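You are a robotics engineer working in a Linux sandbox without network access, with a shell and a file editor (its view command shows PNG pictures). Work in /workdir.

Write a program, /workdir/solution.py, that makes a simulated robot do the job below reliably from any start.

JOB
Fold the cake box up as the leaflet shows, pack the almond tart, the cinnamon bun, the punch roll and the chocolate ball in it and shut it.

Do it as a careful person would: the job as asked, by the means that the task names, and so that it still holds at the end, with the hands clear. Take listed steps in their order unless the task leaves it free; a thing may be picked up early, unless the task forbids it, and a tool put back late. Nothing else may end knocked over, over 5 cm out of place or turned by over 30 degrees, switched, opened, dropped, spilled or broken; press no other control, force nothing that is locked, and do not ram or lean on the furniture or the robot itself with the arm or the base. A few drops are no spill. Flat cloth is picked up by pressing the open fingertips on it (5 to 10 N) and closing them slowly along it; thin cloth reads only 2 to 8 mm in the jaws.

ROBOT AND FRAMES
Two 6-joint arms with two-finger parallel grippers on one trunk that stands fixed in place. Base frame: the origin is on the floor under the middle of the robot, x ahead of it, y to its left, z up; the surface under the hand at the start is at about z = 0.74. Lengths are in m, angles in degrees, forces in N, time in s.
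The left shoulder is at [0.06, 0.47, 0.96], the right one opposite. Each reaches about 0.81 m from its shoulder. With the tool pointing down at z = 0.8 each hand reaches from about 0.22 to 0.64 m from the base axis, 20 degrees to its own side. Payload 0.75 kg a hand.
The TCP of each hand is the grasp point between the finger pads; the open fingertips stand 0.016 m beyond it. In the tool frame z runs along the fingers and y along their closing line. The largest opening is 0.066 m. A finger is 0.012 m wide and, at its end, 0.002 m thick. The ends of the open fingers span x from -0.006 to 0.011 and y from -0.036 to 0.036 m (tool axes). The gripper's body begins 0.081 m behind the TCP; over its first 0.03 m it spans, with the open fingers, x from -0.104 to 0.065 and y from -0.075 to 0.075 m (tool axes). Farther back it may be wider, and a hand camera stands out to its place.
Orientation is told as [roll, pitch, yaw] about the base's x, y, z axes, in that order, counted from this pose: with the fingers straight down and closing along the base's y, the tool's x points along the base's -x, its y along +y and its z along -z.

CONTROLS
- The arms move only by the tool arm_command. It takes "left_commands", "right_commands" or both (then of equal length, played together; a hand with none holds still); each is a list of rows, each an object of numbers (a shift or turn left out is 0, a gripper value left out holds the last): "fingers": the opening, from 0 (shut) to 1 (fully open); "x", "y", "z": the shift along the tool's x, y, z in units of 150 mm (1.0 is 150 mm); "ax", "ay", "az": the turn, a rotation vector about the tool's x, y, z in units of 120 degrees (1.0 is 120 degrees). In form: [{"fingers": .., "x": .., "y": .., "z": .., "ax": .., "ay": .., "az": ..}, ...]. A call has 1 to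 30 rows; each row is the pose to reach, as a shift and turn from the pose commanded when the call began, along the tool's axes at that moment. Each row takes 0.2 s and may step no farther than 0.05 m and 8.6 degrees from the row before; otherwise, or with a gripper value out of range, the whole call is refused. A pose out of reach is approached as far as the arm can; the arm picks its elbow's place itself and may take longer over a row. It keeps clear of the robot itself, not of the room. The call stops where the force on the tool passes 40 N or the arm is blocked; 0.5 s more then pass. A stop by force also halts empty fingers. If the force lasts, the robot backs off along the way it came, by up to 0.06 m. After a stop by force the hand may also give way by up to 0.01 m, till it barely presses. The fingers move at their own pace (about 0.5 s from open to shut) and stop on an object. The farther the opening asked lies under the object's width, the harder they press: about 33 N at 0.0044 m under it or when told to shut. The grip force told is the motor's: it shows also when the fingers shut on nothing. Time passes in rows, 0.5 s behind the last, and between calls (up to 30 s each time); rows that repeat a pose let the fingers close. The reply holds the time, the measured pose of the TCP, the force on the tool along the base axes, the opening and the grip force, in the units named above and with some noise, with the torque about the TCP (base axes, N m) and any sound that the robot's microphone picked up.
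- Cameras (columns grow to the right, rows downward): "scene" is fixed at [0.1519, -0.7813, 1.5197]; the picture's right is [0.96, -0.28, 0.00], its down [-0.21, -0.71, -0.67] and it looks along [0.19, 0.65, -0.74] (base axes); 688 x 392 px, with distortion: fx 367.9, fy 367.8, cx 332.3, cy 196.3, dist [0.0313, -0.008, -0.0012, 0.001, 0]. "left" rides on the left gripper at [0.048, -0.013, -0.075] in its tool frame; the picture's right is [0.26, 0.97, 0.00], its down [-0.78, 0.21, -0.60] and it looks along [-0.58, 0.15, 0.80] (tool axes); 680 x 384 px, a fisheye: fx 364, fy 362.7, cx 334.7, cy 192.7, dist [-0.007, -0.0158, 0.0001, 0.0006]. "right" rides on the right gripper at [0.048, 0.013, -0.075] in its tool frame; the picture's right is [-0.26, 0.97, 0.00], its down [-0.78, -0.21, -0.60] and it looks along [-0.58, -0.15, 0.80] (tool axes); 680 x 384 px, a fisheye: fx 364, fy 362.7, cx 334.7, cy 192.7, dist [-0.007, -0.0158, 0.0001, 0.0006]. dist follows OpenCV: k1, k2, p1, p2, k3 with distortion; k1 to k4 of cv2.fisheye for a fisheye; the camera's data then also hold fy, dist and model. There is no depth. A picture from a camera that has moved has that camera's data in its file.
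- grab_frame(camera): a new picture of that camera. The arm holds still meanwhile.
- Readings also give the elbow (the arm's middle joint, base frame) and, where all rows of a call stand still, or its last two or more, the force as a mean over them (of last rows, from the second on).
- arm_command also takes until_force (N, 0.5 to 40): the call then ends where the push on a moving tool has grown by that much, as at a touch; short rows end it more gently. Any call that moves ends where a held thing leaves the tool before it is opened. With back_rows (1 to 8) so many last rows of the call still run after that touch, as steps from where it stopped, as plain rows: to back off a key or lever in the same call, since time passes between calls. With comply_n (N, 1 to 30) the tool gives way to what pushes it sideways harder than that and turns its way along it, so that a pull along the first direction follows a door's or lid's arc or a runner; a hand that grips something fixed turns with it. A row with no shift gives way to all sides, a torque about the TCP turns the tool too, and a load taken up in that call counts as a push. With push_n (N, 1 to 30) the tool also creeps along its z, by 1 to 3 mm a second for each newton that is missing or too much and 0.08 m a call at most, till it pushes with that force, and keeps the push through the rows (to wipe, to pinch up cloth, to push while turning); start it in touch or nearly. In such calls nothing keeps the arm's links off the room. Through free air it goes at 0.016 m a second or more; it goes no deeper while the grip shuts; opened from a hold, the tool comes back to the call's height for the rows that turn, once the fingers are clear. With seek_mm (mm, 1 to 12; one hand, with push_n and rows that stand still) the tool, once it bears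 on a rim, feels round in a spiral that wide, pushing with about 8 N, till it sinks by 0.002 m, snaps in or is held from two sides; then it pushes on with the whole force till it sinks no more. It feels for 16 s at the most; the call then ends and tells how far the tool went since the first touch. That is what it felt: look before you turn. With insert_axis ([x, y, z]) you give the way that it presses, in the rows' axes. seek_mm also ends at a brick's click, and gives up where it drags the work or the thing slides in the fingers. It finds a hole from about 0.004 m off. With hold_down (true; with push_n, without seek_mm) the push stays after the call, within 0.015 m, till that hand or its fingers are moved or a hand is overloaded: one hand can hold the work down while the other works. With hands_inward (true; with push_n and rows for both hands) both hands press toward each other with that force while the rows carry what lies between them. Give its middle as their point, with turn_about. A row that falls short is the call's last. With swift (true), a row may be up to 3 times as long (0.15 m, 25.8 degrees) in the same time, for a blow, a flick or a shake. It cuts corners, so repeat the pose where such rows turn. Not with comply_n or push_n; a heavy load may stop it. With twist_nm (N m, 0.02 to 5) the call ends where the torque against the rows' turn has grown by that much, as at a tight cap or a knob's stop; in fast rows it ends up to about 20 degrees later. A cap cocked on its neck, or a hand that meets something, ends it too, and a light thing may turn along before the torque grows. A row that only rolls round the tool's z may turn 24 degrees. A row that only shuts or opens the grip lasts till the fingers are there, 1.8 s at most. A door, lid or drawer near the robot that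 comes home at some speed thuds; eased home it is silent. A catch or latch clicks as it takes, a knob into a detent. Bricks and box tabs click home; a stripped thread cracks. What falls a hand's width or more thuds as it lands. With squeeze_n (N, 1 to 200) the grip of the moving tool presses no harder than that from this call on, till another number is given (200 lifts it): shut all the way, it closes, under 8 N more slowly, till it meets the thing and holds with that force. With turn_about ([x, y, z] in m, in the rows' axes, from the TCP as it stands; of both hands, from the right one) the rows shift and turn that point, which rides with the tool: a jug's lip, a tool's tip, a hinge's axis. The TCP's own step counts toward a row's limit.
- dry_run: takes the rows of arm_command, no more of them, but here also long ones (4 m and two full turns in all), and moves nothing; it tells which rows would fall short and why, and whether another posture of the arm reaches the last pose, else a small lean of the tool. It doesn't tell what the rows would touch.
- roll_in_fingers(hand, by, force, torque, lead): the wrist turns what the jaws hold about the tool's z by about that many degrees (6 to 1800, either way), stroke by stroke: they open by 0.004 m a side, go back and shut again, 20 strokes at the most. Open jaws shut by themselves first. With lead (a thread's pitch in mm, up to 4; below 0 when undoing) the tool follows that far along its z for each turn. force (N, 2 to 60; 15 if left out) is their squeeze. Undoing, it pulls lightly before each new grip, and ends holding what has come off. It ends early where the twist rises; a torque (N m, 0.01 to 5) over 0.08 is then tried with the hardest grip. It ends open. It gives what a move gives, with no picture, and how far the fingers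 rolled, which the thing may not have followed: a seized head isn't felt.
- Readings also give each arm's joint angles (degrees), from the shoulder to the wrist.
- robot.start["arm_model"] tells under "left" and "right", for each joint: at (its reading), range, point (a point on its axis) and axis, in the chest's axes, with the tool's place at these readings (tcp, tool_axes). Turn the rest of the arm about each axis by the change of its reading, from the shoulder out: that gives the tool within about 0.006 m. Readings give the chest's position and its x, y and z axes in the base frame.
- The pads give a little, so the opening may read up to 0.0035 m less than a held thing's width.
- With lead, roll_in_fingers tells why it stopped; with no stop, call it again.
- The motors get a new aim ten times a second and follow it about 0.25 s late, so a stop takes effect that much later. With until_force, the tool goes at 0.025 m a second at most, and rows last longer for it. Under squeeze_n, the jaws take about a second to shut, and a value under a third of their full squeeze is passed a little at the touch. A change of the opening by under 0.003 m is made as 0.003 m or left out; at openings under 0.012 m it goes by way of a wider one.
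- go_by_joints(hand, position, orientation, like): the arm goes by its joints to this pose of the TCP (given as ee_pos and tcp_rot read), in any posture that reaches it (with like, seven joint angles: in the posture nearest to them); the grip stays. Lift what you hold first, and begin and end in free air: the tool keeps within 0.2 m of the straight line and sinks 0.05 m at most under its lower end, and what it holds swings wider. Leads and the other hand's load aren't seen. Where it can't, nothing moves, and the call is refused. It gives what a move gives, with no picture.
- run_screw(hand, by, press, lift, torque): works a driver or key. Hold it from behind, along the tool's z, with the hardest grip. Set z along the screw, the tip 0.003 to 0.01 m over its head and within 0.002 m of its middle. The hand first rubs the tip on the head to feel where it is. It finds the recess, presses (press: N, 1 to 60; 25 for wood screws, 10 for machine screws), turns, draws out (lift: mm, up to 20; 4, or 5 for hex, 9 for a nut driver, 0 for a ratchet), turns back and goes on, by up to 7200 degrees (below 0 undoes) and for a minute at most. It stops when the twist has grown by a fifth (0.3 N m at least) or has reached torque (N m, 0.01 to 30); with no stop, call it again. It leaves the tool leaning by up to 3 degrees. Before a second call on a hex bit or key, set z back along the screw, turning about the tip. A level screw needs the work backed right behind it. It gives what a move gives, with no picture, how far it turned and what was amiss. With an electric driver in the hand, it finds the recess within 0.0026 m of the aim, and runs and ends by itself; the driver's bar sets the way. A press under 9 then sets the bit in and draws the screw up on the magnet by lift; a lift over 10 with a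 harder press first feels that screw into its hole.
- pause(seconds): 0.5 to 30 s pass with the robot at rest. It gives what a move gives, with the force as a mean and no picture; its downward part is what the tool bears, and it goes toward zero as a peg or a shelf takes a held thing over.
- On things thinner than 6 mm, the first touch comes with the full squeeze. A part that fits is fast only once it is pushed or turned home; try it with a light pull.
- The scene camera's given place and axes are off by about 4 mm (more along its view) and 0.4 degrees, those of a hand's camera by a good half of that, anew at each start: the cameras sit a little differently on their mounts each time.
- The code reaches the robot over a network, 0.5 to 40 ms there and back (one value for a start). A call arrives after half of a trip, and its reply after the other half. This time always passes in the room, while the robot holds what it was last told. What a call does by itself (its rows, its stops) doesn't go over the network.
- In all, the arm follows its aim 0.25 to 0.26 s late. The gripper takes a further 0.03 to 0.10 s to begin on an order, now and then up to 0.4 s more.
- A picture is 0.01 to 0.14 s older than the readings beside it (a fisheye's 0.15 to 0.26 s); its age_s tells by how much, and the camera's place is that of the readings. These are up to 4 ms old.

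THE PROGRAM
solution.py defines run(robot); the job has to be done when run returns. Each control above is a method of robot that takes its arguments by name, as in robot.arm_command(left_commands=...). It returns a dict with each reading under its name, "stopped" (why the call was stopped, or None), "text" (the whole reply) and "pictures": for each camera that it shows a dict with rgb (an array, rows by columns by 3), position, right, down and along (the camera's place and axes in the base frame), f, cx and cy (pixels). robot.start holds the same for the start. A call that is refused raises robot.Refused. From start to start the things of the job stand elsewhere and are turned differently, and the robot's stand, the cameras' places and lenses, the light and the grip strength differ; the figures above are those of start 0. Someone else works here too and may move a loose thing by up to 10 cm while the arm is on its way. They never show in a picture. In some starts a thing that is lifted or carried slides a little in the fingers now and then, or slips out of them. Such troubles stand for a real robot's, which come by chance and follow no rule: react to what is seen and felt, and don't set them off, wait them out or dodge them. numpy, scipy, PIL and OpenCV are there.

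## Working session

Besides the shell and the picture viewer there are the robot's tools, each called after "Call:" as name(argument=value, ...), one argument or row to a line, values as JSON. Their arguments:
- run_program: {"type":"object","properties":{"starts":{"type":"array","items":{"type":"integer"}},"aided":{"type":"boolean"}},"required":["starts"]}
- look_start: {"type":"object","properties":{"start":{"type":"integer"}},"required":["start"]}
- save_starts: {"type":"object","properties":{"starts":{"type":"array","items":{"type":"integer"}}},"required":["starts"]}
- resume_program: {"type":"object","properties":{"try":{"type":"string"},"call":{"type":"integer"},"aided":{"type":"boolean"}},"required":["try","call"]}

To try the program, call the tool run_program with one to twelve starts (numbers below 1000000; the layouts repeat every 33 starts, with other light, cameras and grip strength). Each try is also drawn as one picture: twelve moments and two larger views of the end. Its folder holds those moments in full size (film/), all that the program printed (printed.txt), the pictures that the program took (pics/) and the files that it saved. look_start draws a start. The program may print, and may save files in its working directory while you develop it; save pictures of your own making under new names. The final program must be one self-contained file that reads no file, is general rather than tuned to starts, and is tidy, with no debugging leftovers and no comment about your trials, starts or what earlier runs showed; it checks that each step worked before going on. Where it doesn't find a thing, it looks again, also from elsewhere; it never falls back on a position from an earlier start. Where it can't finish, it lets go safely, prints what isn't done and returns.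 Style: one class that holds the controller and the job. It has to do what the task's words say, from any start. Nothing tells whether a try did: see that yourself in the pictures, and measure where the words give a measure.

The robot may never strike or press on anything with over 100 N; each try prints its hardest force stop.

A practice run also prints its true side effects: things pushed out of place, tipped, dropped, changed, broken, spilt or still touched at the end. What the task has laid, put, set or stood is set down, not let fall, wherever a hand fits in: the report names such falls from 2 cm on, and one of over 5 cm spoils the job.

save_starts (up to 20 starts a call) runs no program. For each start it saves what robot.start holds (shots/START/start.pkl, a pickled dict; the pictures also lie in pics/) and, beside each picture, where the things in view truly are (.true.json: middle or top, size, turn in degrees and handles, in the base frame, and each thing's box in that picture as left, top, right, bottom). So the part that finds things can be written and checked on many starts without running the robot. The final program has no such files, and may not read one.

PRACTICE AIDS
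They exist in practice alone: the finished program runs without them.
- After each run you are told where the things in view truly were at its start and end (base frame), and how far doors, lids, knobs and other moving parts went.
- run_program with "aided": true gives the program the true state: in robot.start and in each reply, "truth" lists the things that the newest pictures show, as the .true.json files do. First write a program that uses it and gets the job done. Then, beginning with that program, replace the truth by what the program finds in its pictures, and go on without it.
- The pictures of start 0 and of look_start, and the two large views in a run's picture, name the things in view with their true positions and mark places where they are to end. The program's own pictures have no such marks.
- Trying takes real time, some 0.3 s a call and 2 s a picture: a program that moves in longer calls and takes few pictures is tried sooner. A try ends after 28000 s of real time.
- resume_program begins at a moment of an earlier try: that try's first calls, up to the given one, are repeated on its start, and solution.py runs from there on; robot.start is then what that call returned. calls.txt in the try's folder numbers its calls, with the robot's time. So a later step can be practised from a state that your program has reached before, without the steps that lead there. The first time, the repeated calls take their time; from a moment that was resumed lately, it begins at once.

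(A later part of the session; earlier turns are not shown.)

```bash
cd /workdir && cat dev.py lg.sh stats.sh merge.py devsol.py
```

```text
from job import *
import pickle,os,glob,time
np.set_printoptions(precision=1,suppress=True,linewidth=220)
TN={'front':'front wall','top':'wall top','inner':'inner wall','back':'back wall','lid':'lid','flap':'lid flap','side+':'right side','side-':'left side','ear+':'right front ear','ear-':'left front ear','heel+':'right back ear','heel-':'left back ear','wing+':'right lid wing','wing-':'left lid wing'}
import builtins
def print(*a,**k):
    with open('log.txt','a') as f: builtins.print(*a,**k,file=f)
say=builtins.print
class Dev(Job):
    def log(s,*a): print(f'[{s.calls}]',*a)
    def T(s): return {t['name']:t for t in getattr(s,'reply',s.reading).get('truth',[])}
    def true_angles(s):
        T=s.T();return {k:T['cake box '+v]['now'] for k,v in TN.items() if 'cake box '+v in T}
    def true_x(s):
        T=s.T();x=s.x.copy()
        for k,v in s.true_angles().items(): x[CREASE[k]]=v
        F=panel_frames(np.r_[np.zeros(BOX+3),x[BOX+3:]]);a=[];b=[]
        PV={'side+':(83.5,0),'side-':(-83.5,0),'front':(0,-87.1),'back':(0,87.1),'lid':(0,139.3),'top':(0,-139.2),'flap':(0,307)}
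        for k,v in PV.items():
            t=T.get('cake box '+TN[k])
            if k in('lid','flap') and 'cake box back wall' not in T and abs(x[CREASE['flap']])>5: continue
            if t: R,o=F[k];a.append((R@[*v,0]+o)[:2]);b.append(1000*np.array(t['pivot'][:2]))
        if 'cake box' in T: a.append([0,0]);b.append(1000*np.array(T['cake box']['centre'][:2]))
        if len(a)<2: return x
        a=np.array(a)@[1,1j];b=np.array(b)@[1,1j]
        r=((b-b.mean())*np.conj(a-a.mean())).sum();r/=abs(r);o=b.mean()-r*a.mean()
        x[BOX:BOX+3]=[o.real,o.imag,x[BOX+2]+wrap(np.degrees(np.angle(r))-x[BOX+2])];return x
    def watch(s,tag=''):
        s.photo('scene');s.note('watch '+tag)
    def true_places(s):
        if not hasattr(s,'places'): s.places={}
        for n,t in s.T().items():
            if n in PASTRIES: s.places[n]=np.array([t['centre'][0]*1000,t['centre'][1]*1000,t['yaw']])
    def track(s): s.x=s.true_x()
    def note(s,tag,hand='right',name=None):
        x=s.true_x();p,Rt=s.tool(hand);op=s.opening(hand);r=s.reading;a=s.true_angles();F=np.array(r[hand+'_contact_force'])
        tips=[p+Rt@(TIP+[0,k*op/2,0]) for k in (1,-1)];extra=[l for l in r['text'].split('\n') if not l.startswith(('left','right','chest','time','stop'))]
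        if name in FLAPS:
            cr=FLAPS[name][0];parent,_,ax,_=PANELS[cr[0]];R,t=panel_frames(x)[parent];c=t+R@[*np.mean([PANELS[k][1] for k in cr],0),0];u=unit(np.cross(EZ,R@[*ax,0.]))
            tips=sorted([(round(float((v-c)@u),1),round(float(v[2]-TABLE),1)) for v in tips])
            print(f'[{s.calls}] {name} {tag}: in {tips[0]} out {tips[1]} op {op:.1f} g {s.grip(hand)} F {F@u:.0f},{F[2]:.0f} |',*[a.get(n) for n in (['front']+cr if name=='inner' else cr)],*extra)
        else:
            R,t=panel_frames(x)['floor'];b=s.T().get('cake box',{})
            print(f'[{s.calls}] {tag}: tips',*[(v-t)@R+EZ for v in tips],f'op {op:.1f} g {s.grip(hand)} F',np.round(F@R),'| box',x[BOX:BOX+3],b.get('tilt',''),' '.join(f'{k} {v:.0f}' for k,v in a.items() if (k in name if name else abs(v)>2 and k not in getattr(s,'quiet',()))),*extra)
    def seen(s,shot,share,creases=()):
        x=s.true_x();a=s.true_angles()
        print(f'[{s.calls}] see {shot["name"]} {share:.2f} box',s.x[BOX:BOX+3],'err',(s.x-x)[BOX:BOX+3],{k:(round(s.angle(k)),round(a.get(k,-99))) for k in CREASE if k in creases or abs(s.angle(k)-a.get(k,s.angle(k)))>3},s.scores if len(getattr(s,'scores',[]))>1 else '')
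        s.draw(shot)
    def seen_pastry(s,shot,name,place,score):
        t=s.T().get(name);print(f'[{s.calls}] pastry {name} {shot["name"]} {score:.2f}',place,'err',place-np.r_[1000*np.array(t['centre'][:2]),t['yaw']] if t else '', t.get('tilt','') if t else '')
    def play(s,first=0,last=99):
        t0=time.time();done=[]
        try:
            for step in s.steps()[first:last]:
                print('==',step.__name__);step();s.save(step.__name__);done.append(f'{s.calls}')
        except Trouble as e: print('TROUBLE',e);say('TROUBLE in',step.__name__,e,'call',s.calls)
        say('checkpoints',*done,'real',int(time.time()-t0))
        s.withdraw()
    def draw(s,shot,tag=''):
        im=(255*(shot['rgb'][...,::-1]/255.)**0.8).astype(np.uint8);im=cv2.resize(im,None,fx=2,fy=2,interpolation=cv2.INTER_CUBIC)
        here,n,off,found=s.debug
        for u,v,o,f in zip(here,n,off,found):
            cv2.circle(im,tuple(np.int32(u*2+.5)),3,(0,200,0) if f and abs(o)<1.5 else (0,0,255) if f else (255,0,0),-1)
        cv2.putText(im,str(s.calls),(5,40),0,1.4,(0,255,0),3)
        cv2.imwrite(f'fit_{s.calls:04d}{tag}.jpg',im)
    def photo(s,name):
        shot=super().photo(name);pickle.dump((shot,s.x.copy(),s.P.copy(),s.true_x(),s.T()),open(f'shot_{s.calls:04d}.pkl','wb'));return shot
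    def save(s,tag=''):
        d={k:v for k,v in s.__dict__.items() if k not in('robot',)};pickle.dump(d,open(f'state_{s.calls}.pkl','wb'));print('checkpoint',tag,s.calls,'t',s.reading['time'])
    def load(s,run,call):
        d=pickle.load(open(glob.glob(f'/workdir/runs/{run:03d}_*/state_{call}.pkl')[0],'rb'));s.__dict__.update(d)
        if len(s.x)==58:
            s.x=np.insert(s.x,52,0.);s.x[SHOT:]=0;P=np.zeros((59,59));P[:52,:52]=s.P[:52,:52];P[52,52]=1e-4;P[53:,53:]=np.eye(6);s.P=P
#!/bin/bash
# lg.sh run from to [pattern] [width]
awk -v a=$2 -v b=$3 '{ if (match($0,/^\[[0-9]+\]/)) {n=substr($0,2,RLENGTH-2)+0; if (n>=a && n<=b) print} }' runs/$1/log.txt | grep -E "${4:-.}" | sed -E 's/ +/ /g; s/\[ /[/g; s/([0-9]\.[0-9])[0-9]{4,}/\1/g' | cut -c1-${5:-200}
#!/bin/bash
for d in runs/$1_*; do f=$d/log.txt; echo "== $d: rounds $(for n in 'side+' 'side-' inner flap 'wing+' 'wing-'; do grep -cF "] $n down" $f; done | tr '\n' ' ') bent $(grep -c '] bent' $f) carried $(grep -c '] carried' $f) rolls $(grep -c 'sleeve 178' $f) ridge $(grep -c '] ridge' $f) swept $(grep -c '] swept' $f) grips $(grep -c '] carrying' $f) aside $(grep -c '] aside' $f) lid $(grep -c '] forked' $f) lowsee $(grep -E 'see (right|left) 0\.[0-7]' $f | awk '{printf "%s%s ",$1,$4}')"
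grep -E "STOP|REFUS|TROUBLE" $f | grep -v "left the tool" | cut -c1-${2:-170}; done
import re,sys
def clean(t): return ''.join(l for l in t.splitlines(True) if not l.rstrip().endswith('# DEV'))
core,job=clean(open('/workdir/core.py').read()),clean(open('/workdir/job.py').read())
chead,cbody=core.split('class Core:\n')
jhead,jbody=job.split('class Job(Core):\n')
jhead=jhead.replace('from core import *\n\n','')
doc='''"""Folds a cake box up from its flat blank, packs four pastries in it and shuts it."""\n'''
cls='class Job:\n    """Keeps an estimate of the arms, the cameras and the box, fitted to pictures, and does the job with it."""\n\n'
out=doc+chead+jhead+cls+cbody.rstrip('\n')+'\n\n'+jbody.rstrip('\n')+'\n\n\ndef run(robot):\n    Job(robot).run()\n'
open(sys.argv[1] if len(sys.argv)>1 else '/workdir/final.py','w').write(out)
import sys;sys.path.insert(0,'/workdir')
from dev import *
def run(robot):
    Dev(robot).play()
```

```bash
cd /workdir && cat job.py | sed -n 420,760p
```

```text
        self.move(hand, [pose(0)], wait=2, squeeze_n=200)
        self.note('pinched', hand)  # DEV
        if not 0.35 < self.opening(hand) < 9:
            raise Stopped('the fingers have not got the card')

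    def bend(self, name, spot, toward, start, most, gap, deepest=None, tilt=0.0):
        """Pinches a standing panel and turns it past upright, so that it springs back to about upright.

        Where the table stops the hand, the outer fingertip alone presses the panel on to `deepest`.
        A tilt presses the box's far edge on the table, which keeps the box from turning along.
        Returns whether the fingers had the panel.
        """
        turned = self.held('right', name, spot, toward, {CREASE[name]: (start, most)})
        corner, tilted, press, done = self.at([*PANELS[name][1], 0]), turn(self.along(EX), tilt), 0 if tilt else 3, False

        def pose(angle, **options):
            p, R, opening = turned((angle - start) / (most - start), **options)
            return corner + tilted @ (p - corner) + 0.5 * abs(tilt) * EZ, tilted @ R, opening
        with suppress(Stopped):
            self.pinch('right', turned, gap)
            self.move('right', [pose(angle) for angle in [start, *arc(start, most, 6.2)]], spin=7, press=press)
            self.note('bent')  # DEV
            if deepest:
                slack = [pose(most + 4, lag=12), pose(most + 14, lag=35), pose(deepest - 7, lag=deepest - 108)]
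                self.move('right', slack[:1], press=12, jaws=3.1)
                self.note('slack')  # DEV
                self.move('right', slack[1:], speed=6, spin=5, press=12, jaws=3.1)
                self.note('lagged')  # DEV
                self.push('right', pose(deepest, lag=deepest - 100), 12)
                self.note(f'flat {self.press["right"]:.0f}')  # DEV
                self.move('right', slack[::-1], speed=6, spin=5, press=10, jaws=3.1)
                self.move('right', [pose(most - 3)], press=press, wait=1)
                self.note('again')  # DEV
            rest = settled(deepest or most)
            self.move('right', [*map(pose, arc(most - 3, rest, 6.2)), turned((rest - start) / (most - start))], spin=7, press=press)
            done = True
        self.take_off('right', 24)
        return done

    def fold_wall(self, name, deepest=160):
        """Folds a side, a wing or the lid's flap up from flat."""
        _, point, axis, _ = PANELS[name]
        out = np.array([-axis[1], axis[0]])
        spot = point + FLAPS[name][2] * np.array(axis) + (FLAPS[name][1] - DEPTH) * out
        self.lift_flap(name)
        for attempt in range(4):
            self.bend(name, spot, -out, max(self.angle(name), 77), 135, 44, deepest + 3 * attempt)
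            guesses = [{name: angle, **dict.fromkeys(family(name)[1:], ears)} for angle, ears in ((86, -25), (81, -8), (70, 0))]
            self.inspect(*self.stance(name)(45, 0, 0, 0)[:2], guesses=guesses, doubt=8)
            if self.angle(name) > 81 - attempt:
                return
        raise Trouble(f'the {name} does not stay up')

    def fold_ear(self, name):
        """Turns an ear or heel of a standing side inward."""
        sx, sy = np.sign(PANELS[name][1])
        angles, bent = (-35, -10), False
        for _ in range(5):
            p = self.at([75 * sx, 90 * sy, 0])
            R = self.upright('right', p + 100 * EZ, self.along([0.8 * sy, 0.6 * sx, 0]))
            self.inspect(p, R, 8, 4, [{name: angle} for angle in angles], 10)
            if bent and self.angle(name) > 66:
                return
            start = max(self.angle(name), -15)
            bent = self.bend(name, (119.5 * sx, 120 * sy), (-sx, 0), start, 162, 50, tilt=3 * sy)
            angles = (80, 60, 35) if bent else (80, 55, 25, -10, -35)
        raise Trouble(f'the {name} does not stay in')

    def carry(self, station, name='side-'):
        """Takes the box to a station: the right hand by a standing side, or the left by the locked front."""
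        hand = 'left' if name == 'front' else 'right'
        for _ in range(4):
            if self.stands_at(station):
                return
            origin, place = self.x[BOX:BOX + 3].copy(), np.array(STATIONS[station], float)
            place[2] = origin[2] + wrap(place[2] - origin[2])
            end = {BOX + i: (origin[i], place[i]) for i in range(3)}
            if name == 'front':
                self.park('right')
                pose = self.held(hand, name, (0, -124), (0, 1), end, offset=2.3)
            else:
                s, stands = np.sign(PANELS[name][1][0]), np.clip(self.angle(name), 82, 89)
                pose = self.held(hand, name, (119 * s, 0), (-s, 0), {**end, CREASE[name]: (stands, stands)})
            with suppress(Stopped):
                self.pinch(hand, pose, 30)
                self.move(hand, [pose(share, lift=3) for share in np.linspace(0, 1, 4)] + [pose(1)], speed=15, spin=4, wait=1)
                self.x[BOX:BOX + 3] = place
                self.note('carried', hand)  # DEV
            self.take_off(hand, 24)
            self.park('left')
            self.survey()
        raise Trouble('the box does not come to its place')

    def survey(self, middle=70, **options):
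        p = self.at([0, middle, 0])
        self.inspect(p, self.upright('right', p + 100 * EZ, self.along(EY)), **options)

    # ---- the front wall

    def hold_floor(self, hand, lean):
        """Presses the box's floor with one hand, which leans to its own side to leave room for the other."""
        s = SIDE[hand]
        R = turn(self.along(EX), -s * lean) @ np.c_[self.along(-s * EY), self.along(-s * EX), -EZ]
        p = self.at([0, 22 * s, 5]) - R @ TIP
        self.hover(hand, p, R, 130)
        self.move(hand, [(p + 20 * EZ, R, 66), (p + 5 * EZ, R, 66)])
        self.bear_down(hand, (p, R, 66), 20)

    def raise_front(self):
        """Lifts the front wall by the inner wall, which leaves both of them standing off the table."""
        guesses = ({},)
        for _ in range(5):
            p = self.at([0, -110, 0])
            self.inspect(p, self.upright('left', p + 100 * EZ, self.along(EY)), guesses=guesses, doubt=5, hand='left')
            front, fold = self.angle('front'), self.angle('top', 'inner')
            if front > 22:
                return
            end = {CREASE['front']: (front, 80), CREASE['top']: (fold / 2, 6), CREASE['inner']: (fold / 2, 6)}
            pose = self.held('left', 'inner', (0, -176), (0, 1), end)
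            with suppress(Stopped):
                self.pinch('left', pose, 36)
                self.move('left', [pose(share) for share in arc(0, 1, 0.1)], wait=1)
                self.note('raised', 'left')  # DEV
                self.move('left', [pose(share) for share in arc(1, 0.5, 0.1)])
            self.take_off('left', 30)
            guesses = front_states((36, 42), (20, 42), (2, 50))
        raise Trouble('the front wall does not come up')

    def roll_front(self):
        """One left fingertip rolls the inner wall over the ears and down, while the other backs the front wall."""
        origin, out, x = self.at([30, -87.1, 0]), self.along(-EY), self.x.copy()

        def pose(front, fold, depth, back=0.0, shut=False):
            x[[CREASE['front'], CREASE['top'], CREASE['inner']]] = front, fold / 2, fold / 2
            R, t = panel_frames(x)['inner']
            tip = t + R @ [0, -143.9 - depth, -1 - back] - origin
            lean = min(48, 180 - front - fold / 2)
            slope, wall = np.radians([lean, front])
            span = ((tip[2] - 1) * np.cos(wall) - tip @ out * np.sin(wall) + 2.5) / np.sin(wall + slope)
            span = max(span, 36) if front < 70 else span
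            # Toward the end the hand leans aside, to leave room for the other.
            straddle = self.straddle('left', origin, out, pitch=-np.interp(fold, (125, 178), (0, 20)))
            return straddle(tip @ out, tip[2], -lean, span, 0 if shut else span)
        start = self.angle('front'), self.angle('top', 'inner'), 21
        self.hover('left', *pose(*start, 25)[:2], 130)
        self.move('left', [pose(*start, 25)])
        for front, fold, depth in (start, (60, 60, 22), (80, 66, 23), (88, 76, 24), (89, 100, 26), (89, 125, 28), (89, 150, 28),
                                   (89, 165, 23), (90, 178, 17)):
            self.push('left', pose(max(front, start[0]), max(fold, start[1]), depth), 3 if 70 < fold < 160 else 0)
            self.note(f'sleeve {fold:.0f} press {self.press["left"]:.0f}', 'left')  # DEV
        # Tabs that catch on the floor are drawn up over it.
        for depth, force in ((16, 0), (14, -8), (12, -14)):
            self.move('left', [pose(90, 180, depth, shut=True)], wait=2, press=force, squeeze_n=18)
            self.note('shut', 'left')  # DEV
            if 3 < self.opening('left') < 7:
                return self.move('left', [pose(90, 180, depth + 1, shut=True)], wait=1, press=7, squeeze_n=6)
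        raise Stopped('the inner wall is not down')

    def lock_front(self, clicks):
        """Presses on the wall's top with the back of a right finger, until the count of clicks is reached."""
        pose = self.straddle('right', self.at([-45, -84, 0]), self.along(-EY))
        self.take_off('right', 66)
        self.hover('right', *pose(-60, 0, 66, 0)[:2], opening=0)
        self.move('right', [pose(15, 85, 66, 0), pose(15, 67, 66, 0)], speed=15)
        self.trim('right', 1.5, 1)
        with suppress(Stopped):
            for force in (14, 21, 27, 32):
                if self.clicks < clicks:
                    self.bear_down('right', pose(15, 58, 66, 0), force)
                    self.note(f'ridge {self.grip("left")}')  # DEV
        self.move('right', [pose(15, 62, 66, 0), pose(10, 80, 66, 0), pose(-80, 115, 66, 0)])

    def fold_front(self):
        """Stands the front wall up and locks the inner wall, while the right hand holds the box down."""
        for _ in range(5):
            clicks = self.clicks + 2
            with suppress(Stopped):
                self.hold_floor('right', 35)
                self.raise_front()
                self.roll_front()
                if self.clicks < clicks:
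                    self.lock_front(clicks)
            if self.clicks < clicks and not self.press['right']:
                self.hold_floor('right', 35)
            self.take_off('left', 66 if self.clicks < clicks else 30)
            self.note('off', 'left')  # DEV
            self.park('left')
            self.take_off('right', 66)
            self.survey(0, guesses=[LOCKED, *front_states((75, 150), (60, 120), (50, 100), (36, 60), (36, 42))], doubt=5)
            if self.angle('front') > 82 and self.angle('top', 'inner') > 165:
                for name, angle in LOCKED.items():
                    self.expect(name, angle, 0.5)
                return
        raise Trouble('the front wall does not lock')

    def sweep_heel(self, name):
        """One right fingertip sweeps a heel round, until the fingers press it against its side; it springs back square."""
        s = np.sign(PANELS[name][1][0])

        def pose(u, v, span, z=37):
            return self.straddle('right', self.at([83.5 * s, 81 + v, 0]), self.along(s * EX), pitch=-15 * s)(u, z, 0, span)
        way = [pose(-12, 27, 37), pose(-25, 15, 37), pose(-29, 0, 36), pose(-27, -14, 30), pose(-18, -25, 20)]
        self.hover('right', *pose(38, 29, 14)[:2], opening=14)
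        self.move('right', [pose(38, 29, 14, 60), pose(38, 29, 14)])
        self.move('right', [pose(10, 29, 37), *way], speed=7, jaws=5, wait=1, squeeze_n=12)
        self.note('swept')  # DEV
        self.move('right', [pose(-1, -28, 0)], speed=3, jaws=5, wait=3)
        self.note('crimped')  # DEV
        if 3 < self.opening('right') < 9:
            self.expect(name, 92, 2)
        self.move('right', way[:1:-1] + [pose(-29, 8, 36), pose(-29, 10, 36, 75)], speed=8, jaws=8, squeeze_n=200)
        self.note('freed')  # DEV

    def fold_heels(self):
        """Turns both heels in, while the left hand holds the box down."""
        heels = ['heel+', 'heel-']
        for _ in range(4):
            with suppress(Stopped):
                self.hold_floor('left', 35)
                for name in heels:
                    self.sweep_heel(name)
            self.take_off('right', 40)
            self.take_off('left', 66)
            self.park('left')
            self.survey()
            heels = [name for name in heels if self.angle(name) < 80]
            if not heels:
                return
        raise Trouble('the heels do not stay in')

    # ---- the lid

    def raise_lid(self):
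        """Lifts the lid by a wing until the back wall is upright, and lets it sink back to where it stays."""
        for _ in range(4):
            with suppress(Stopped):
                self.hold_floor('left', 28)
                self.note('held', 'left')  # DEV
                pose = self.held('right', 'wing-', (-109, 232), unit([1, -1]), {CREASE['back']: (self.angle('back'), 92)}, signs=(-1,))
                self.pinch('right', pose, 30)
                self.move('right', [pose(share) for share in arc(0, 1, 0.07)], wait=1)
                self.note('raised')  # DEV
                self.move('right', [pose(share) for share in arc(1, 0.5, 0.07)], wait=1)
                self.note('lowered')  # DEV
            self.take_off('right', 30)
            self.take_off('left', 66)
            self.park('left')
            self.survey(guesses=[{'back': back, 'lid': -1} for back in (20, 32, 10, 0)])
            if self.angle('back') > 10:
                return
        raise Trouble('the back wall does not come up')

    def lid_point(self, wall, lid, flap, name, y):
        """Where (Y, Z) in the box's frame the outer face of the lid or its flap lies at these angles."""
        x = np.zeros(SIZE)
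        x[[CREASE['back'], CREASE['lid'], CREASE['flap']]] = wall, lid, flap
        R, t = panel_frames(x)[name]
        return (t + R @ [0, y, -1])[1:] - [0, TABLE]

    def lower_lid(self):
        """One right fingertip gets under the lid's end, pushes the lid over and holds it down by its middle."""
        straddle = self.straddle('right', self.at([0, 0, 0]), self.along(EY), outer=True)

        def push(wall, lid, reach=21, lean=0, span=66):
            if wall + lid >= 90:
                return straddle(*self.lid_point(wall, lid, 0, 'lid', 307 - reach), -lean, span)
            lean = np.clip(0.7 * (70 - wall - lid), 0, 35)
            return straddle(*(self.lid_point(wall, lid, 0, 'lid', 307) - (reach + lean / 4) * turn(EZ, lean)[1::-1, 0]), -lean, span)
        wall, lid = self.angle('back'), self.angle('lid')
        p, R, _ = push(wall, lid)
        p = p + 12 * unit(self.along(EY) - R[:, 2] * (R[:, 2] @ self.along(EY)))
        self.hover('right', p - 90 * R[:, 2], R, p[2] - TABLE + 90)
        self.move('right', [(p, R, 66)])
        self.note('forked')  # DEV
        self.move('right', [push(angle, lid) for angle in arc(wall, 90, 6)], speed=15, wait=1)
        self.note('upright')  # DEV
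        # The other finger passes over the flap's edge before the hand slides back along the lid.
        self.move('right', [push(90, angle, 20, angle) for angle in arc(max(lid, 0), 45, 5)], speed=12, wait=1)
        self.note('45')  # DEV
        self.move('right', [push(90, 45 + 21 * share, 20 + 64 * share, 45, 66 - 50 * share ** 2)
                            for share in arc(0, 1, 0.1)], speed=10, jaws=8, wait=1)
        self.note('66')  # DEV

    def tuck_lid(self):
        """The left hand forks the lid's end and tucks the flap in, while the right one backs the box."""
        flap, origin, back = self.angle('flap'), self.at([0, 0, 0]), self.along(EY)
        fork, stop = self.straddle('left', origin, back, outer=True), self.straddle('right', origin, back)

        def press(lid, reach, lean, span=66):
            return fork(*self.lid_point(88, lid, 0, 'lid', 307 - reach), lean, span)

        def tuck(lid, fold, reach, touch):
            tip = self.lid_point(88, lid, fold, 'lid', 307 - reach)
            across = tip - self.lid_point(88, lid, fold, 'flap', 307 + touch)
            return fork(*tip, np.degrees(np.arctan2(across[1], across[0])), np.linalg.norm(across))
        p, R, _ = press(64, 20, 12)
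        self.hover('left', p - 30 * back, R, 180)
        self.move('left', [(p + 10 * EZ, R, 66), press(71, 20, 12)], speed=12, wait=1)
        self.note('taken', 'left')  # DEV
        p, R = self.tool('right')
        self.move('right', [(p + 15 * EZ, R, 16), stop(105, 75, -45, 16), stop(105, 38, -45, 16)])
        self.move('right', [stop(89, 38, -45, 16)], speed=6, wait=1)
        self.trim('right', 1.5, 2)
        self.note('backed')  # DEV
        for share in arc(0, 1, 0.26):
            self.move('left', [tuck(72, flap + share * (102 - flap), 20 + 15 * share, 34 - 11 * share)], speed=4, spin=4, jaws=3.1, wait=1)
            self.note('tucking', 'left')  # DEV
        self.trim('left')
        self.note('tucked', 'left')  # DEV
        self.move('left', [tuck(79, 100, 35, 22)], speed=3, wait=1)
        self.note('entered', 'left')  # DEV
        self.move('left', [press(81, 33, 14)], speed=4, spin=4, jaws=7, wait=1)
        self.note('freed', 'left')  # DEV
        for lid, force in ((87, 2), (90, 4)):
            self.move('left', [press(lid, 31, 5)], speed=5, spin=4, press=force, wait=1)
            self.note(f'home {lid}', 'left')  # DEV

    def shut_lid(self):
        for _ in range(4):
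            with suppress(Stopped):
                self.lower_lid()
                self.tuck_lid()
            self.take_off('left', 66)
            self.park('left')
            self.take_off('right', self.gap['right'])
            self.note('off')  # DEV
            self.call('pause', seconds=5)
            states = ((90, 90, 90), (88, 75, 80), (70, 55, 55), (50, 45, 55), (35, 25, 55), (20, 0, 55))
            self.survey(0, guesses=[dict(zip(('back', 'lid', 'flap'), state)) for state in states], doubt=6)
            if self.angle('back') > 80 and self.angle('back', 'lid') > 174:
                return
        raise Trouble('the lid does not stay shut')

    # ---- the pastries

    def scan(self, x, yaw):
        """Sweeps the table with the hand cameras for the missing pastries and for free room."""
        scores = {name: 0.55 for name in PASTRIES if name not in self.places}
        for y in (330, 190, 50, -80, -220):
            hand, other = HANDS[::1 if y > 0 else -1]
            if y < 0 and min(scores.values(), default=1) > 0.7:
```

```bash
cd /workdir && cat job.py | sed -n 760,1021p
```

```text
            if y < 0 and min(scores.values(), default=1) > 0.7:
                break
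            self.park(other)
            if self.overlook(hand, np.array([x, y, TABLE]), turn(EZ, yaw * SIDE[hand]) @ DOWN, 260):
                shot = self.photo(hand)
                self.bare = np.maximum(self.bare, self.colours(shot, MAP_CORNER, MAP_SHAPE, MAP_STEP, 0)['bare'])
                for name in scores:
                    place, score = self.spot_pastry(shot, name, np.array([460, y]), 265)
                    if score > scores[name]:
                        scores[name], self.places[name] = score, place
        self.log('scan', {n[:5]: (round(v, 2), self.places.get(n)) for n, v in scores.items()})  # DEV

    def look_at(self, name):
        """Looks closely at where a pastry was last seen; returns the hand that has found it there, if any."""
        for _ in range(3):
            target = np.r_[self.places[name][:2], TABLE]
            far = {hand: np.linalg.norm((target - SHOULDER[hand])[:2]) for hand in HANDS}
            hand, other = HANDS[::1 if far['left'] < max(680, far['right']) else -1]
            self.park(other)
            for _ in self.vantages(hand, target, turn(EZ, (90 if target[0] < 300 else 30) * SIDE[hand]) @ DOWN):
                shot = self.photo(hand)
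                place, score = self.spot_pastry(shot, name, target, 30)
                self.seen_pastry(shot, name, place, score)  # DEV
                if score > 0.55 and abs(place[:2] - target[:2]).max() < 22:
                    self.places[name] = place
                    return hand
                place, score = self.spot_pastry(shot, name, target, 140)
                if score > 0.65:
                    self.places[name] = place
                    break
            else:
                return None
        return None

    def find(self, name):
        """Finds a pastry, searching the table if it is not where it was; returns the hand that is best placed for it."""
        for sweep in (None, (400, 90), (480, 40), (320, 110)):
            if sweep:
                self.places.pop(name, None)
                self.scan(*sweep)
            hand = name in self.places and self.look_at(name)
            if hand:
                return hand
        raise Trouble(f'the {name} is not found')

    def room(self, point, but):
        """How far a point lies from the box's walls, once they stand, and from all pastries but one."""
        gaps = [np.linalg.norm(point[:2] - place[:2]) - PASTRIES[name][0] / 2 for name, place in self.places.items() if name != but]
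        if self.angle('front') > 45:
            gaps.append(abs(abs(self.in_box(point)).max() - 83) - 8)
        return min(gaps, default=200)

    def in_box(self, point):
        return (point[:2] - self.x[BOX:BOX + 2]) @ turn(EZ, self.x[BOX + 2])[:2, :2]

    def off_side(self, point, margin=0.0):
        """How far a point lies outside the part of the table where pastries wait, clear of the work and in easy reach."""
        card = self.in_box(point) - EDGE_PLACE[:, :2] if self.angle('front') < 45 else np.array([[200.0, 0]])
        misses = [175 - point[1], 265 - point[0], np.linalg.norm(point[:2] - SHOULDER['left'][:2]) - 590,
                  50 - np.linalg.norm(card, axis=1).min()]
        return np.maximum(np.array(misses) + margin, 0).sum()

    def grasps(self, hand, name):
        """The ways to grip a pastry across its width, as (cost, TCP, axes, opening), the best first."""
        length, width, height = PASTRIES[name][:3]
        centre, is_round, found = np.r_[self.places[name][:2], TABLE + height / 2], length < width + 5, []
        outward = np.cross(unit(np.r_[(centre - SHOULDER[hand])[:2], 0]), EZ)
        for spin in range(0, 360, 20) if is_round else (55, 70, 90, 110, 125, 235, 250, 270, 290, 305):
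            across = turn(EZ, self.places[name][2] + spin) @ EX
            for lean in range(0, 46, 3):
                R = turn(EY if centre[0] < 270 else outward, lean) @ np.c_[np.cross(across, -EZ), across, -EZ]
                slant = abs(R[2, 1])
                gap = min(66, width + np.clip(30 - 55 * slant, 10, 22))
                depth = (height / 2 - 4 + 3 * slant - gap / 2 * slant) / -R[2, 2]
                p = centre - R @ (TIP - depth * EZ)
                if self.reaches(hand, p, R):
                    room = min(self.room(centre + s * (gap / 2 + 9) * across, name) for s in (1, -1))
                    cost = 80 * slant + 0.5 * lean + 4 * max(20 - room, 0) + (0 if is_round else abs(spin % 180 - 90)) \
                        + 0.05 * abs(self.joints_for(hand, p, R)[5]) + 100 * (R[2, 0] > 0.6)
                    found.append((cost, p, R, gap))
                    break
        return sorted(found, key=lambda grasp: grasp[0])

    def take(self, hand, name, p, R, gap):
        """Makes sure that a pastry is still there, and closes the fingers gently on it."""
        self.hover(hand, p + 90 * R[:, 2] / R[2, 2], R)
        self.move(hand, [(p + 45 * R[:, 2] / R[2, 2], R, gap)])
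        shot = self.photo(hand)
        place, score = self.spot_pastry(shot, name, self.places[name], 30)
        self.seen_pastry(shot, name, place, score)  # DEV
        if score < 0.35 or np.linalg.norm((place - self.places[name])[:2]) > 12:
            return False
        self.move(hand, [(p - 6 * R[:, 2], R, gap), (p, R, gap)], wait=1)
        self.trim(hand, 2, 1)
        for wait in (9, 2, 2, 2):
            before = self.opening(hand)
            self.move(hand, [(p, R, 0)], steady=True, wait=wait, squeeze_n=SQUEEZE)
            self.note('gripped', hand)  # DEV
            if wait < 9 and before - self.opening(hand) < 1:
                break
        return self.holds(hand, name)

    def transfer(self, hand, name, grasp, way, spot):
        """Carries a pastry along (TCP, axes) poses and sets it down at the last, which puts it at `spot`."""
        try:
            if self.take(hand, name, *grasp):
                for poses, speed, place in ((way[:1], 25, self.places[name]), (way[1:-1], 25, spot), (way[-1:], 5, spot)):
                    self.move(hand, [(*pose, 0) for pose in poses], speed=speed, wait=1, again=0)
                    self.note('carrying', hand)  # DEV
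                    if not self.holds(hand, name):
                        break
                    self.places[name][:2] = place[:2]
        except Stopped:
            here, R = self.tool(hand)
            self.places[name][:2] = here[:2]
            if self.holds(hand, name) and here[2] > way[-1][0][2] + 8:
                with suppress(Stopped):
                    self.move(hand, [(np.r_[here[:2], way[-1][0][2]], R, 0)], speed=8, wait=1)
        p, R = self.tool(hand, self.goal[hand])
        gap = min(66, max(self.opening(hand), PASTRIES[name][1]) + 8)
        self.move(hand, [(p, R, gap)], steady=True, wait=2)
        self.move(hand, [(p - 30 * R[:, 2], R, gap), (*self.leaned(hand, p - 30 * R[:, 2] + 60 * EZ, R), gap)], squeeze_n=200)

    def holds(self, hand, name):
        return abs(self.opening(hand) - PASTRIES[name][1] + 2) < 12 and self.grip(hand) > 0.3 * SQUEEZE

    def set_aside(self, hand, name, attempt):
        """Moves a pastry to free room among the waiting ones, or as near to there as this hand gets."""
        centre = self.places[name][:2].copy()
        free = cv2.erode(filled(self.bare, 2), np.ones((7, 7)), borderValue=0) > 0.5
        spots = [spot for spot in MAP_CORNER + MAP_STEP * np.argwhere(free) if self.room(spot, name) > 58]
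        spots.sort(key=lambda spot: 10 * self.off_side(spot, 25) + np.linalg.norm(spot - centre))
        grasps = self.grasps(hand, name)
        for _, p, R, gap in grasps[attempt:] + grasps[:attempt]:
            for spot in spots:
                end = p + np.r_[spot - centre, 1]
                if self.reaches(hand, end, R):
                    self.log('aside', name, hand, centre, spot, R[2], gap)  # DEV
                    way = [(p + 40 * EZ, R), (end + 40 * EZ, R), (end + 8 * EZ, R), (end, R)]
                    return self.transfer(hand, name, (p, R, gap), way, spot)
        raise Trouble(f'the {name} is out of reach')

    def stow(self, name):
        """Sets a pastry into its corner of the box, with the fingers closing along the diagonal."""
        corner = np.array([*PASTRIES[name][3], 0])
        centre, spot, plans = np.r_[self.places[name][:2], TABLE], self.at(corner), []
        for cost, p, R, gap in self.grasps('left', name):
            for across in (self.along(corner), self.along(-corner)):
                spin = wrap(np.degrees(np.arctan2(across[1], across[0]) - np.arctan2(R[1, 1], R[0, 1])))
                end, axes = spot + turn(EZ, spin) @ (p - centre) + 3 * EZ, turn(EZ, spin) @ R
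                first, last = self.joints_for('left', p, R), self.joints_for('left', end + 62 * EZ, axes)
                if last is not None and abs(last[5]) < 165 and abs(last[5] - first[5]) < 170:
                    plans.append((cost + 0.1 * abs(spin), p, R, gap, end, axes))
        if not plans:
            raise Trouble('the box is out of reach')
        _, p, R, gap, end, axes = min(plans, key=lambda plan: plan[0])
        # The pastry stays low until it nears the box's wall.
        middle = self.at([0, 0, 0])
        near = p + max(0, 1 - 170 / np.linalg.norm((p - middle)[:2])) * np.r_[(middle - p)[:2], 0]
        way = [(p + 40 * EZ, R), (near + 40 * EZ, R), (near + 66 * EZ, R), (near + 66 * EZ, R), (end + 63 * EZ, axes),
               (end + 8 * EZ, axes), (end, axes)]
        self.transfer('left', name, (p, R, gap), way, spot)

    def clear_away(self, name):
        """Brings a pastry to where it waits for the box."""
        for attempt in range(6):
            hand = self.find(name)
            if not self.off_side(self.places[name]):
                return
            self.set_aside(hand, name, attempt // 2)
        raise Trouble(f'the {name} stays in the way')

    def pack(self, name):
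        for attempt in range(7):
            if abs(self.in_box(self.places[name])).max() > 80:
                self.park('right')
                self.inspect(self.at([0, -20, 0]), turn(EZ, -30) @ DOWN, hand='left')
            hand = self.find(name)
            place = self.in_box(self.places[name])
            if np.linalg.norm(place - PASTRIES[name][3]) < 20:
                return
            if abs(place).max() > 80 and self.off_side(self.places[name], -25):
                self.set_aside(hand, name, attempt // 2)
            else:
                self.stow(name)
        raise Trouble(f'the {name} does not get into the box')

    # ---- the job

    def prepare(self):
        self.find_blank()
        for hand, other in (HANDS[::-1], HANDS):
            self.park(other)
            self.calibrate(hand)
        self.scan(400, 90)
        for name in PASTRIES:
            self.clear_away(name)
        self.park('left')
        x, y, yaw = STATIONS['sides']
        self.drag(np.array([x - 0.6 * max(wrap(self.x[BOX + 2] - yaw), 0), np.clip(self.x[BOX + 1], y - 50, y)]))

    def fold_sides(self):
        self.fold_wall('side+')
        self.carry('sides', 'side+')
        self.fold_wall('side-')

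    def fold_front_ears(self):
        self.carry('ears')
        self.fold_ear('ear+')
        self.fold_ear('ear-')

    def fold_front_walls(self):
        self.lift_flap('inner')
        self.carry('front')
        self.fold_front()

    def fold_back_ears(self):
        self.carry('lid')
        self.fold_heels()

    def fold_lid_flaps(self):
        self.lift_flap('flap')
        self.fold_wall('wing+', 166)
        self.carry('far wing')
        self.fold_wall('wing-', 166)

    def fold_back_wall(self):
        self.carry('front', 'front')
        self.raise_lid()

    def pack_pastries(self):
        self.carry('packing', 'front')
        for name in PASTRIES:
            self.pack(name)

    def shut_box(self):
        self.park('left')
        self.survey()
        self.shut_lid()

    def steps(self):
        return [self.prepare, self.fold_sides, self.fold_front_ears, self.fold_front_walls, self.fold_back_ears,
                self.fold_lid_flaps, self.fold_back_wall, self.pack_pastries, self.shut_box]

    def withdraw(self):
        """Lets go of whatever the hands touch and takes them away."""
        for hand in HANDS:
            with suppress(Trouble):
                if self.tool(hand)[0][2] < TABLE + 150:
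                    self.take_off(hand, 66)
            with suppress(Trouble):
                self.park(hand)

    def run(self):
        steps = self.steps()
        try:
            while steps:
                steps[0]()
                steps.pop(0)
        except Trouble as trouble:
            print(f'Stopped because {trouble}. Not done:', ', '.join(step.__name__.replace('_', ' ') for step in steps))
        self.withdraw()
```

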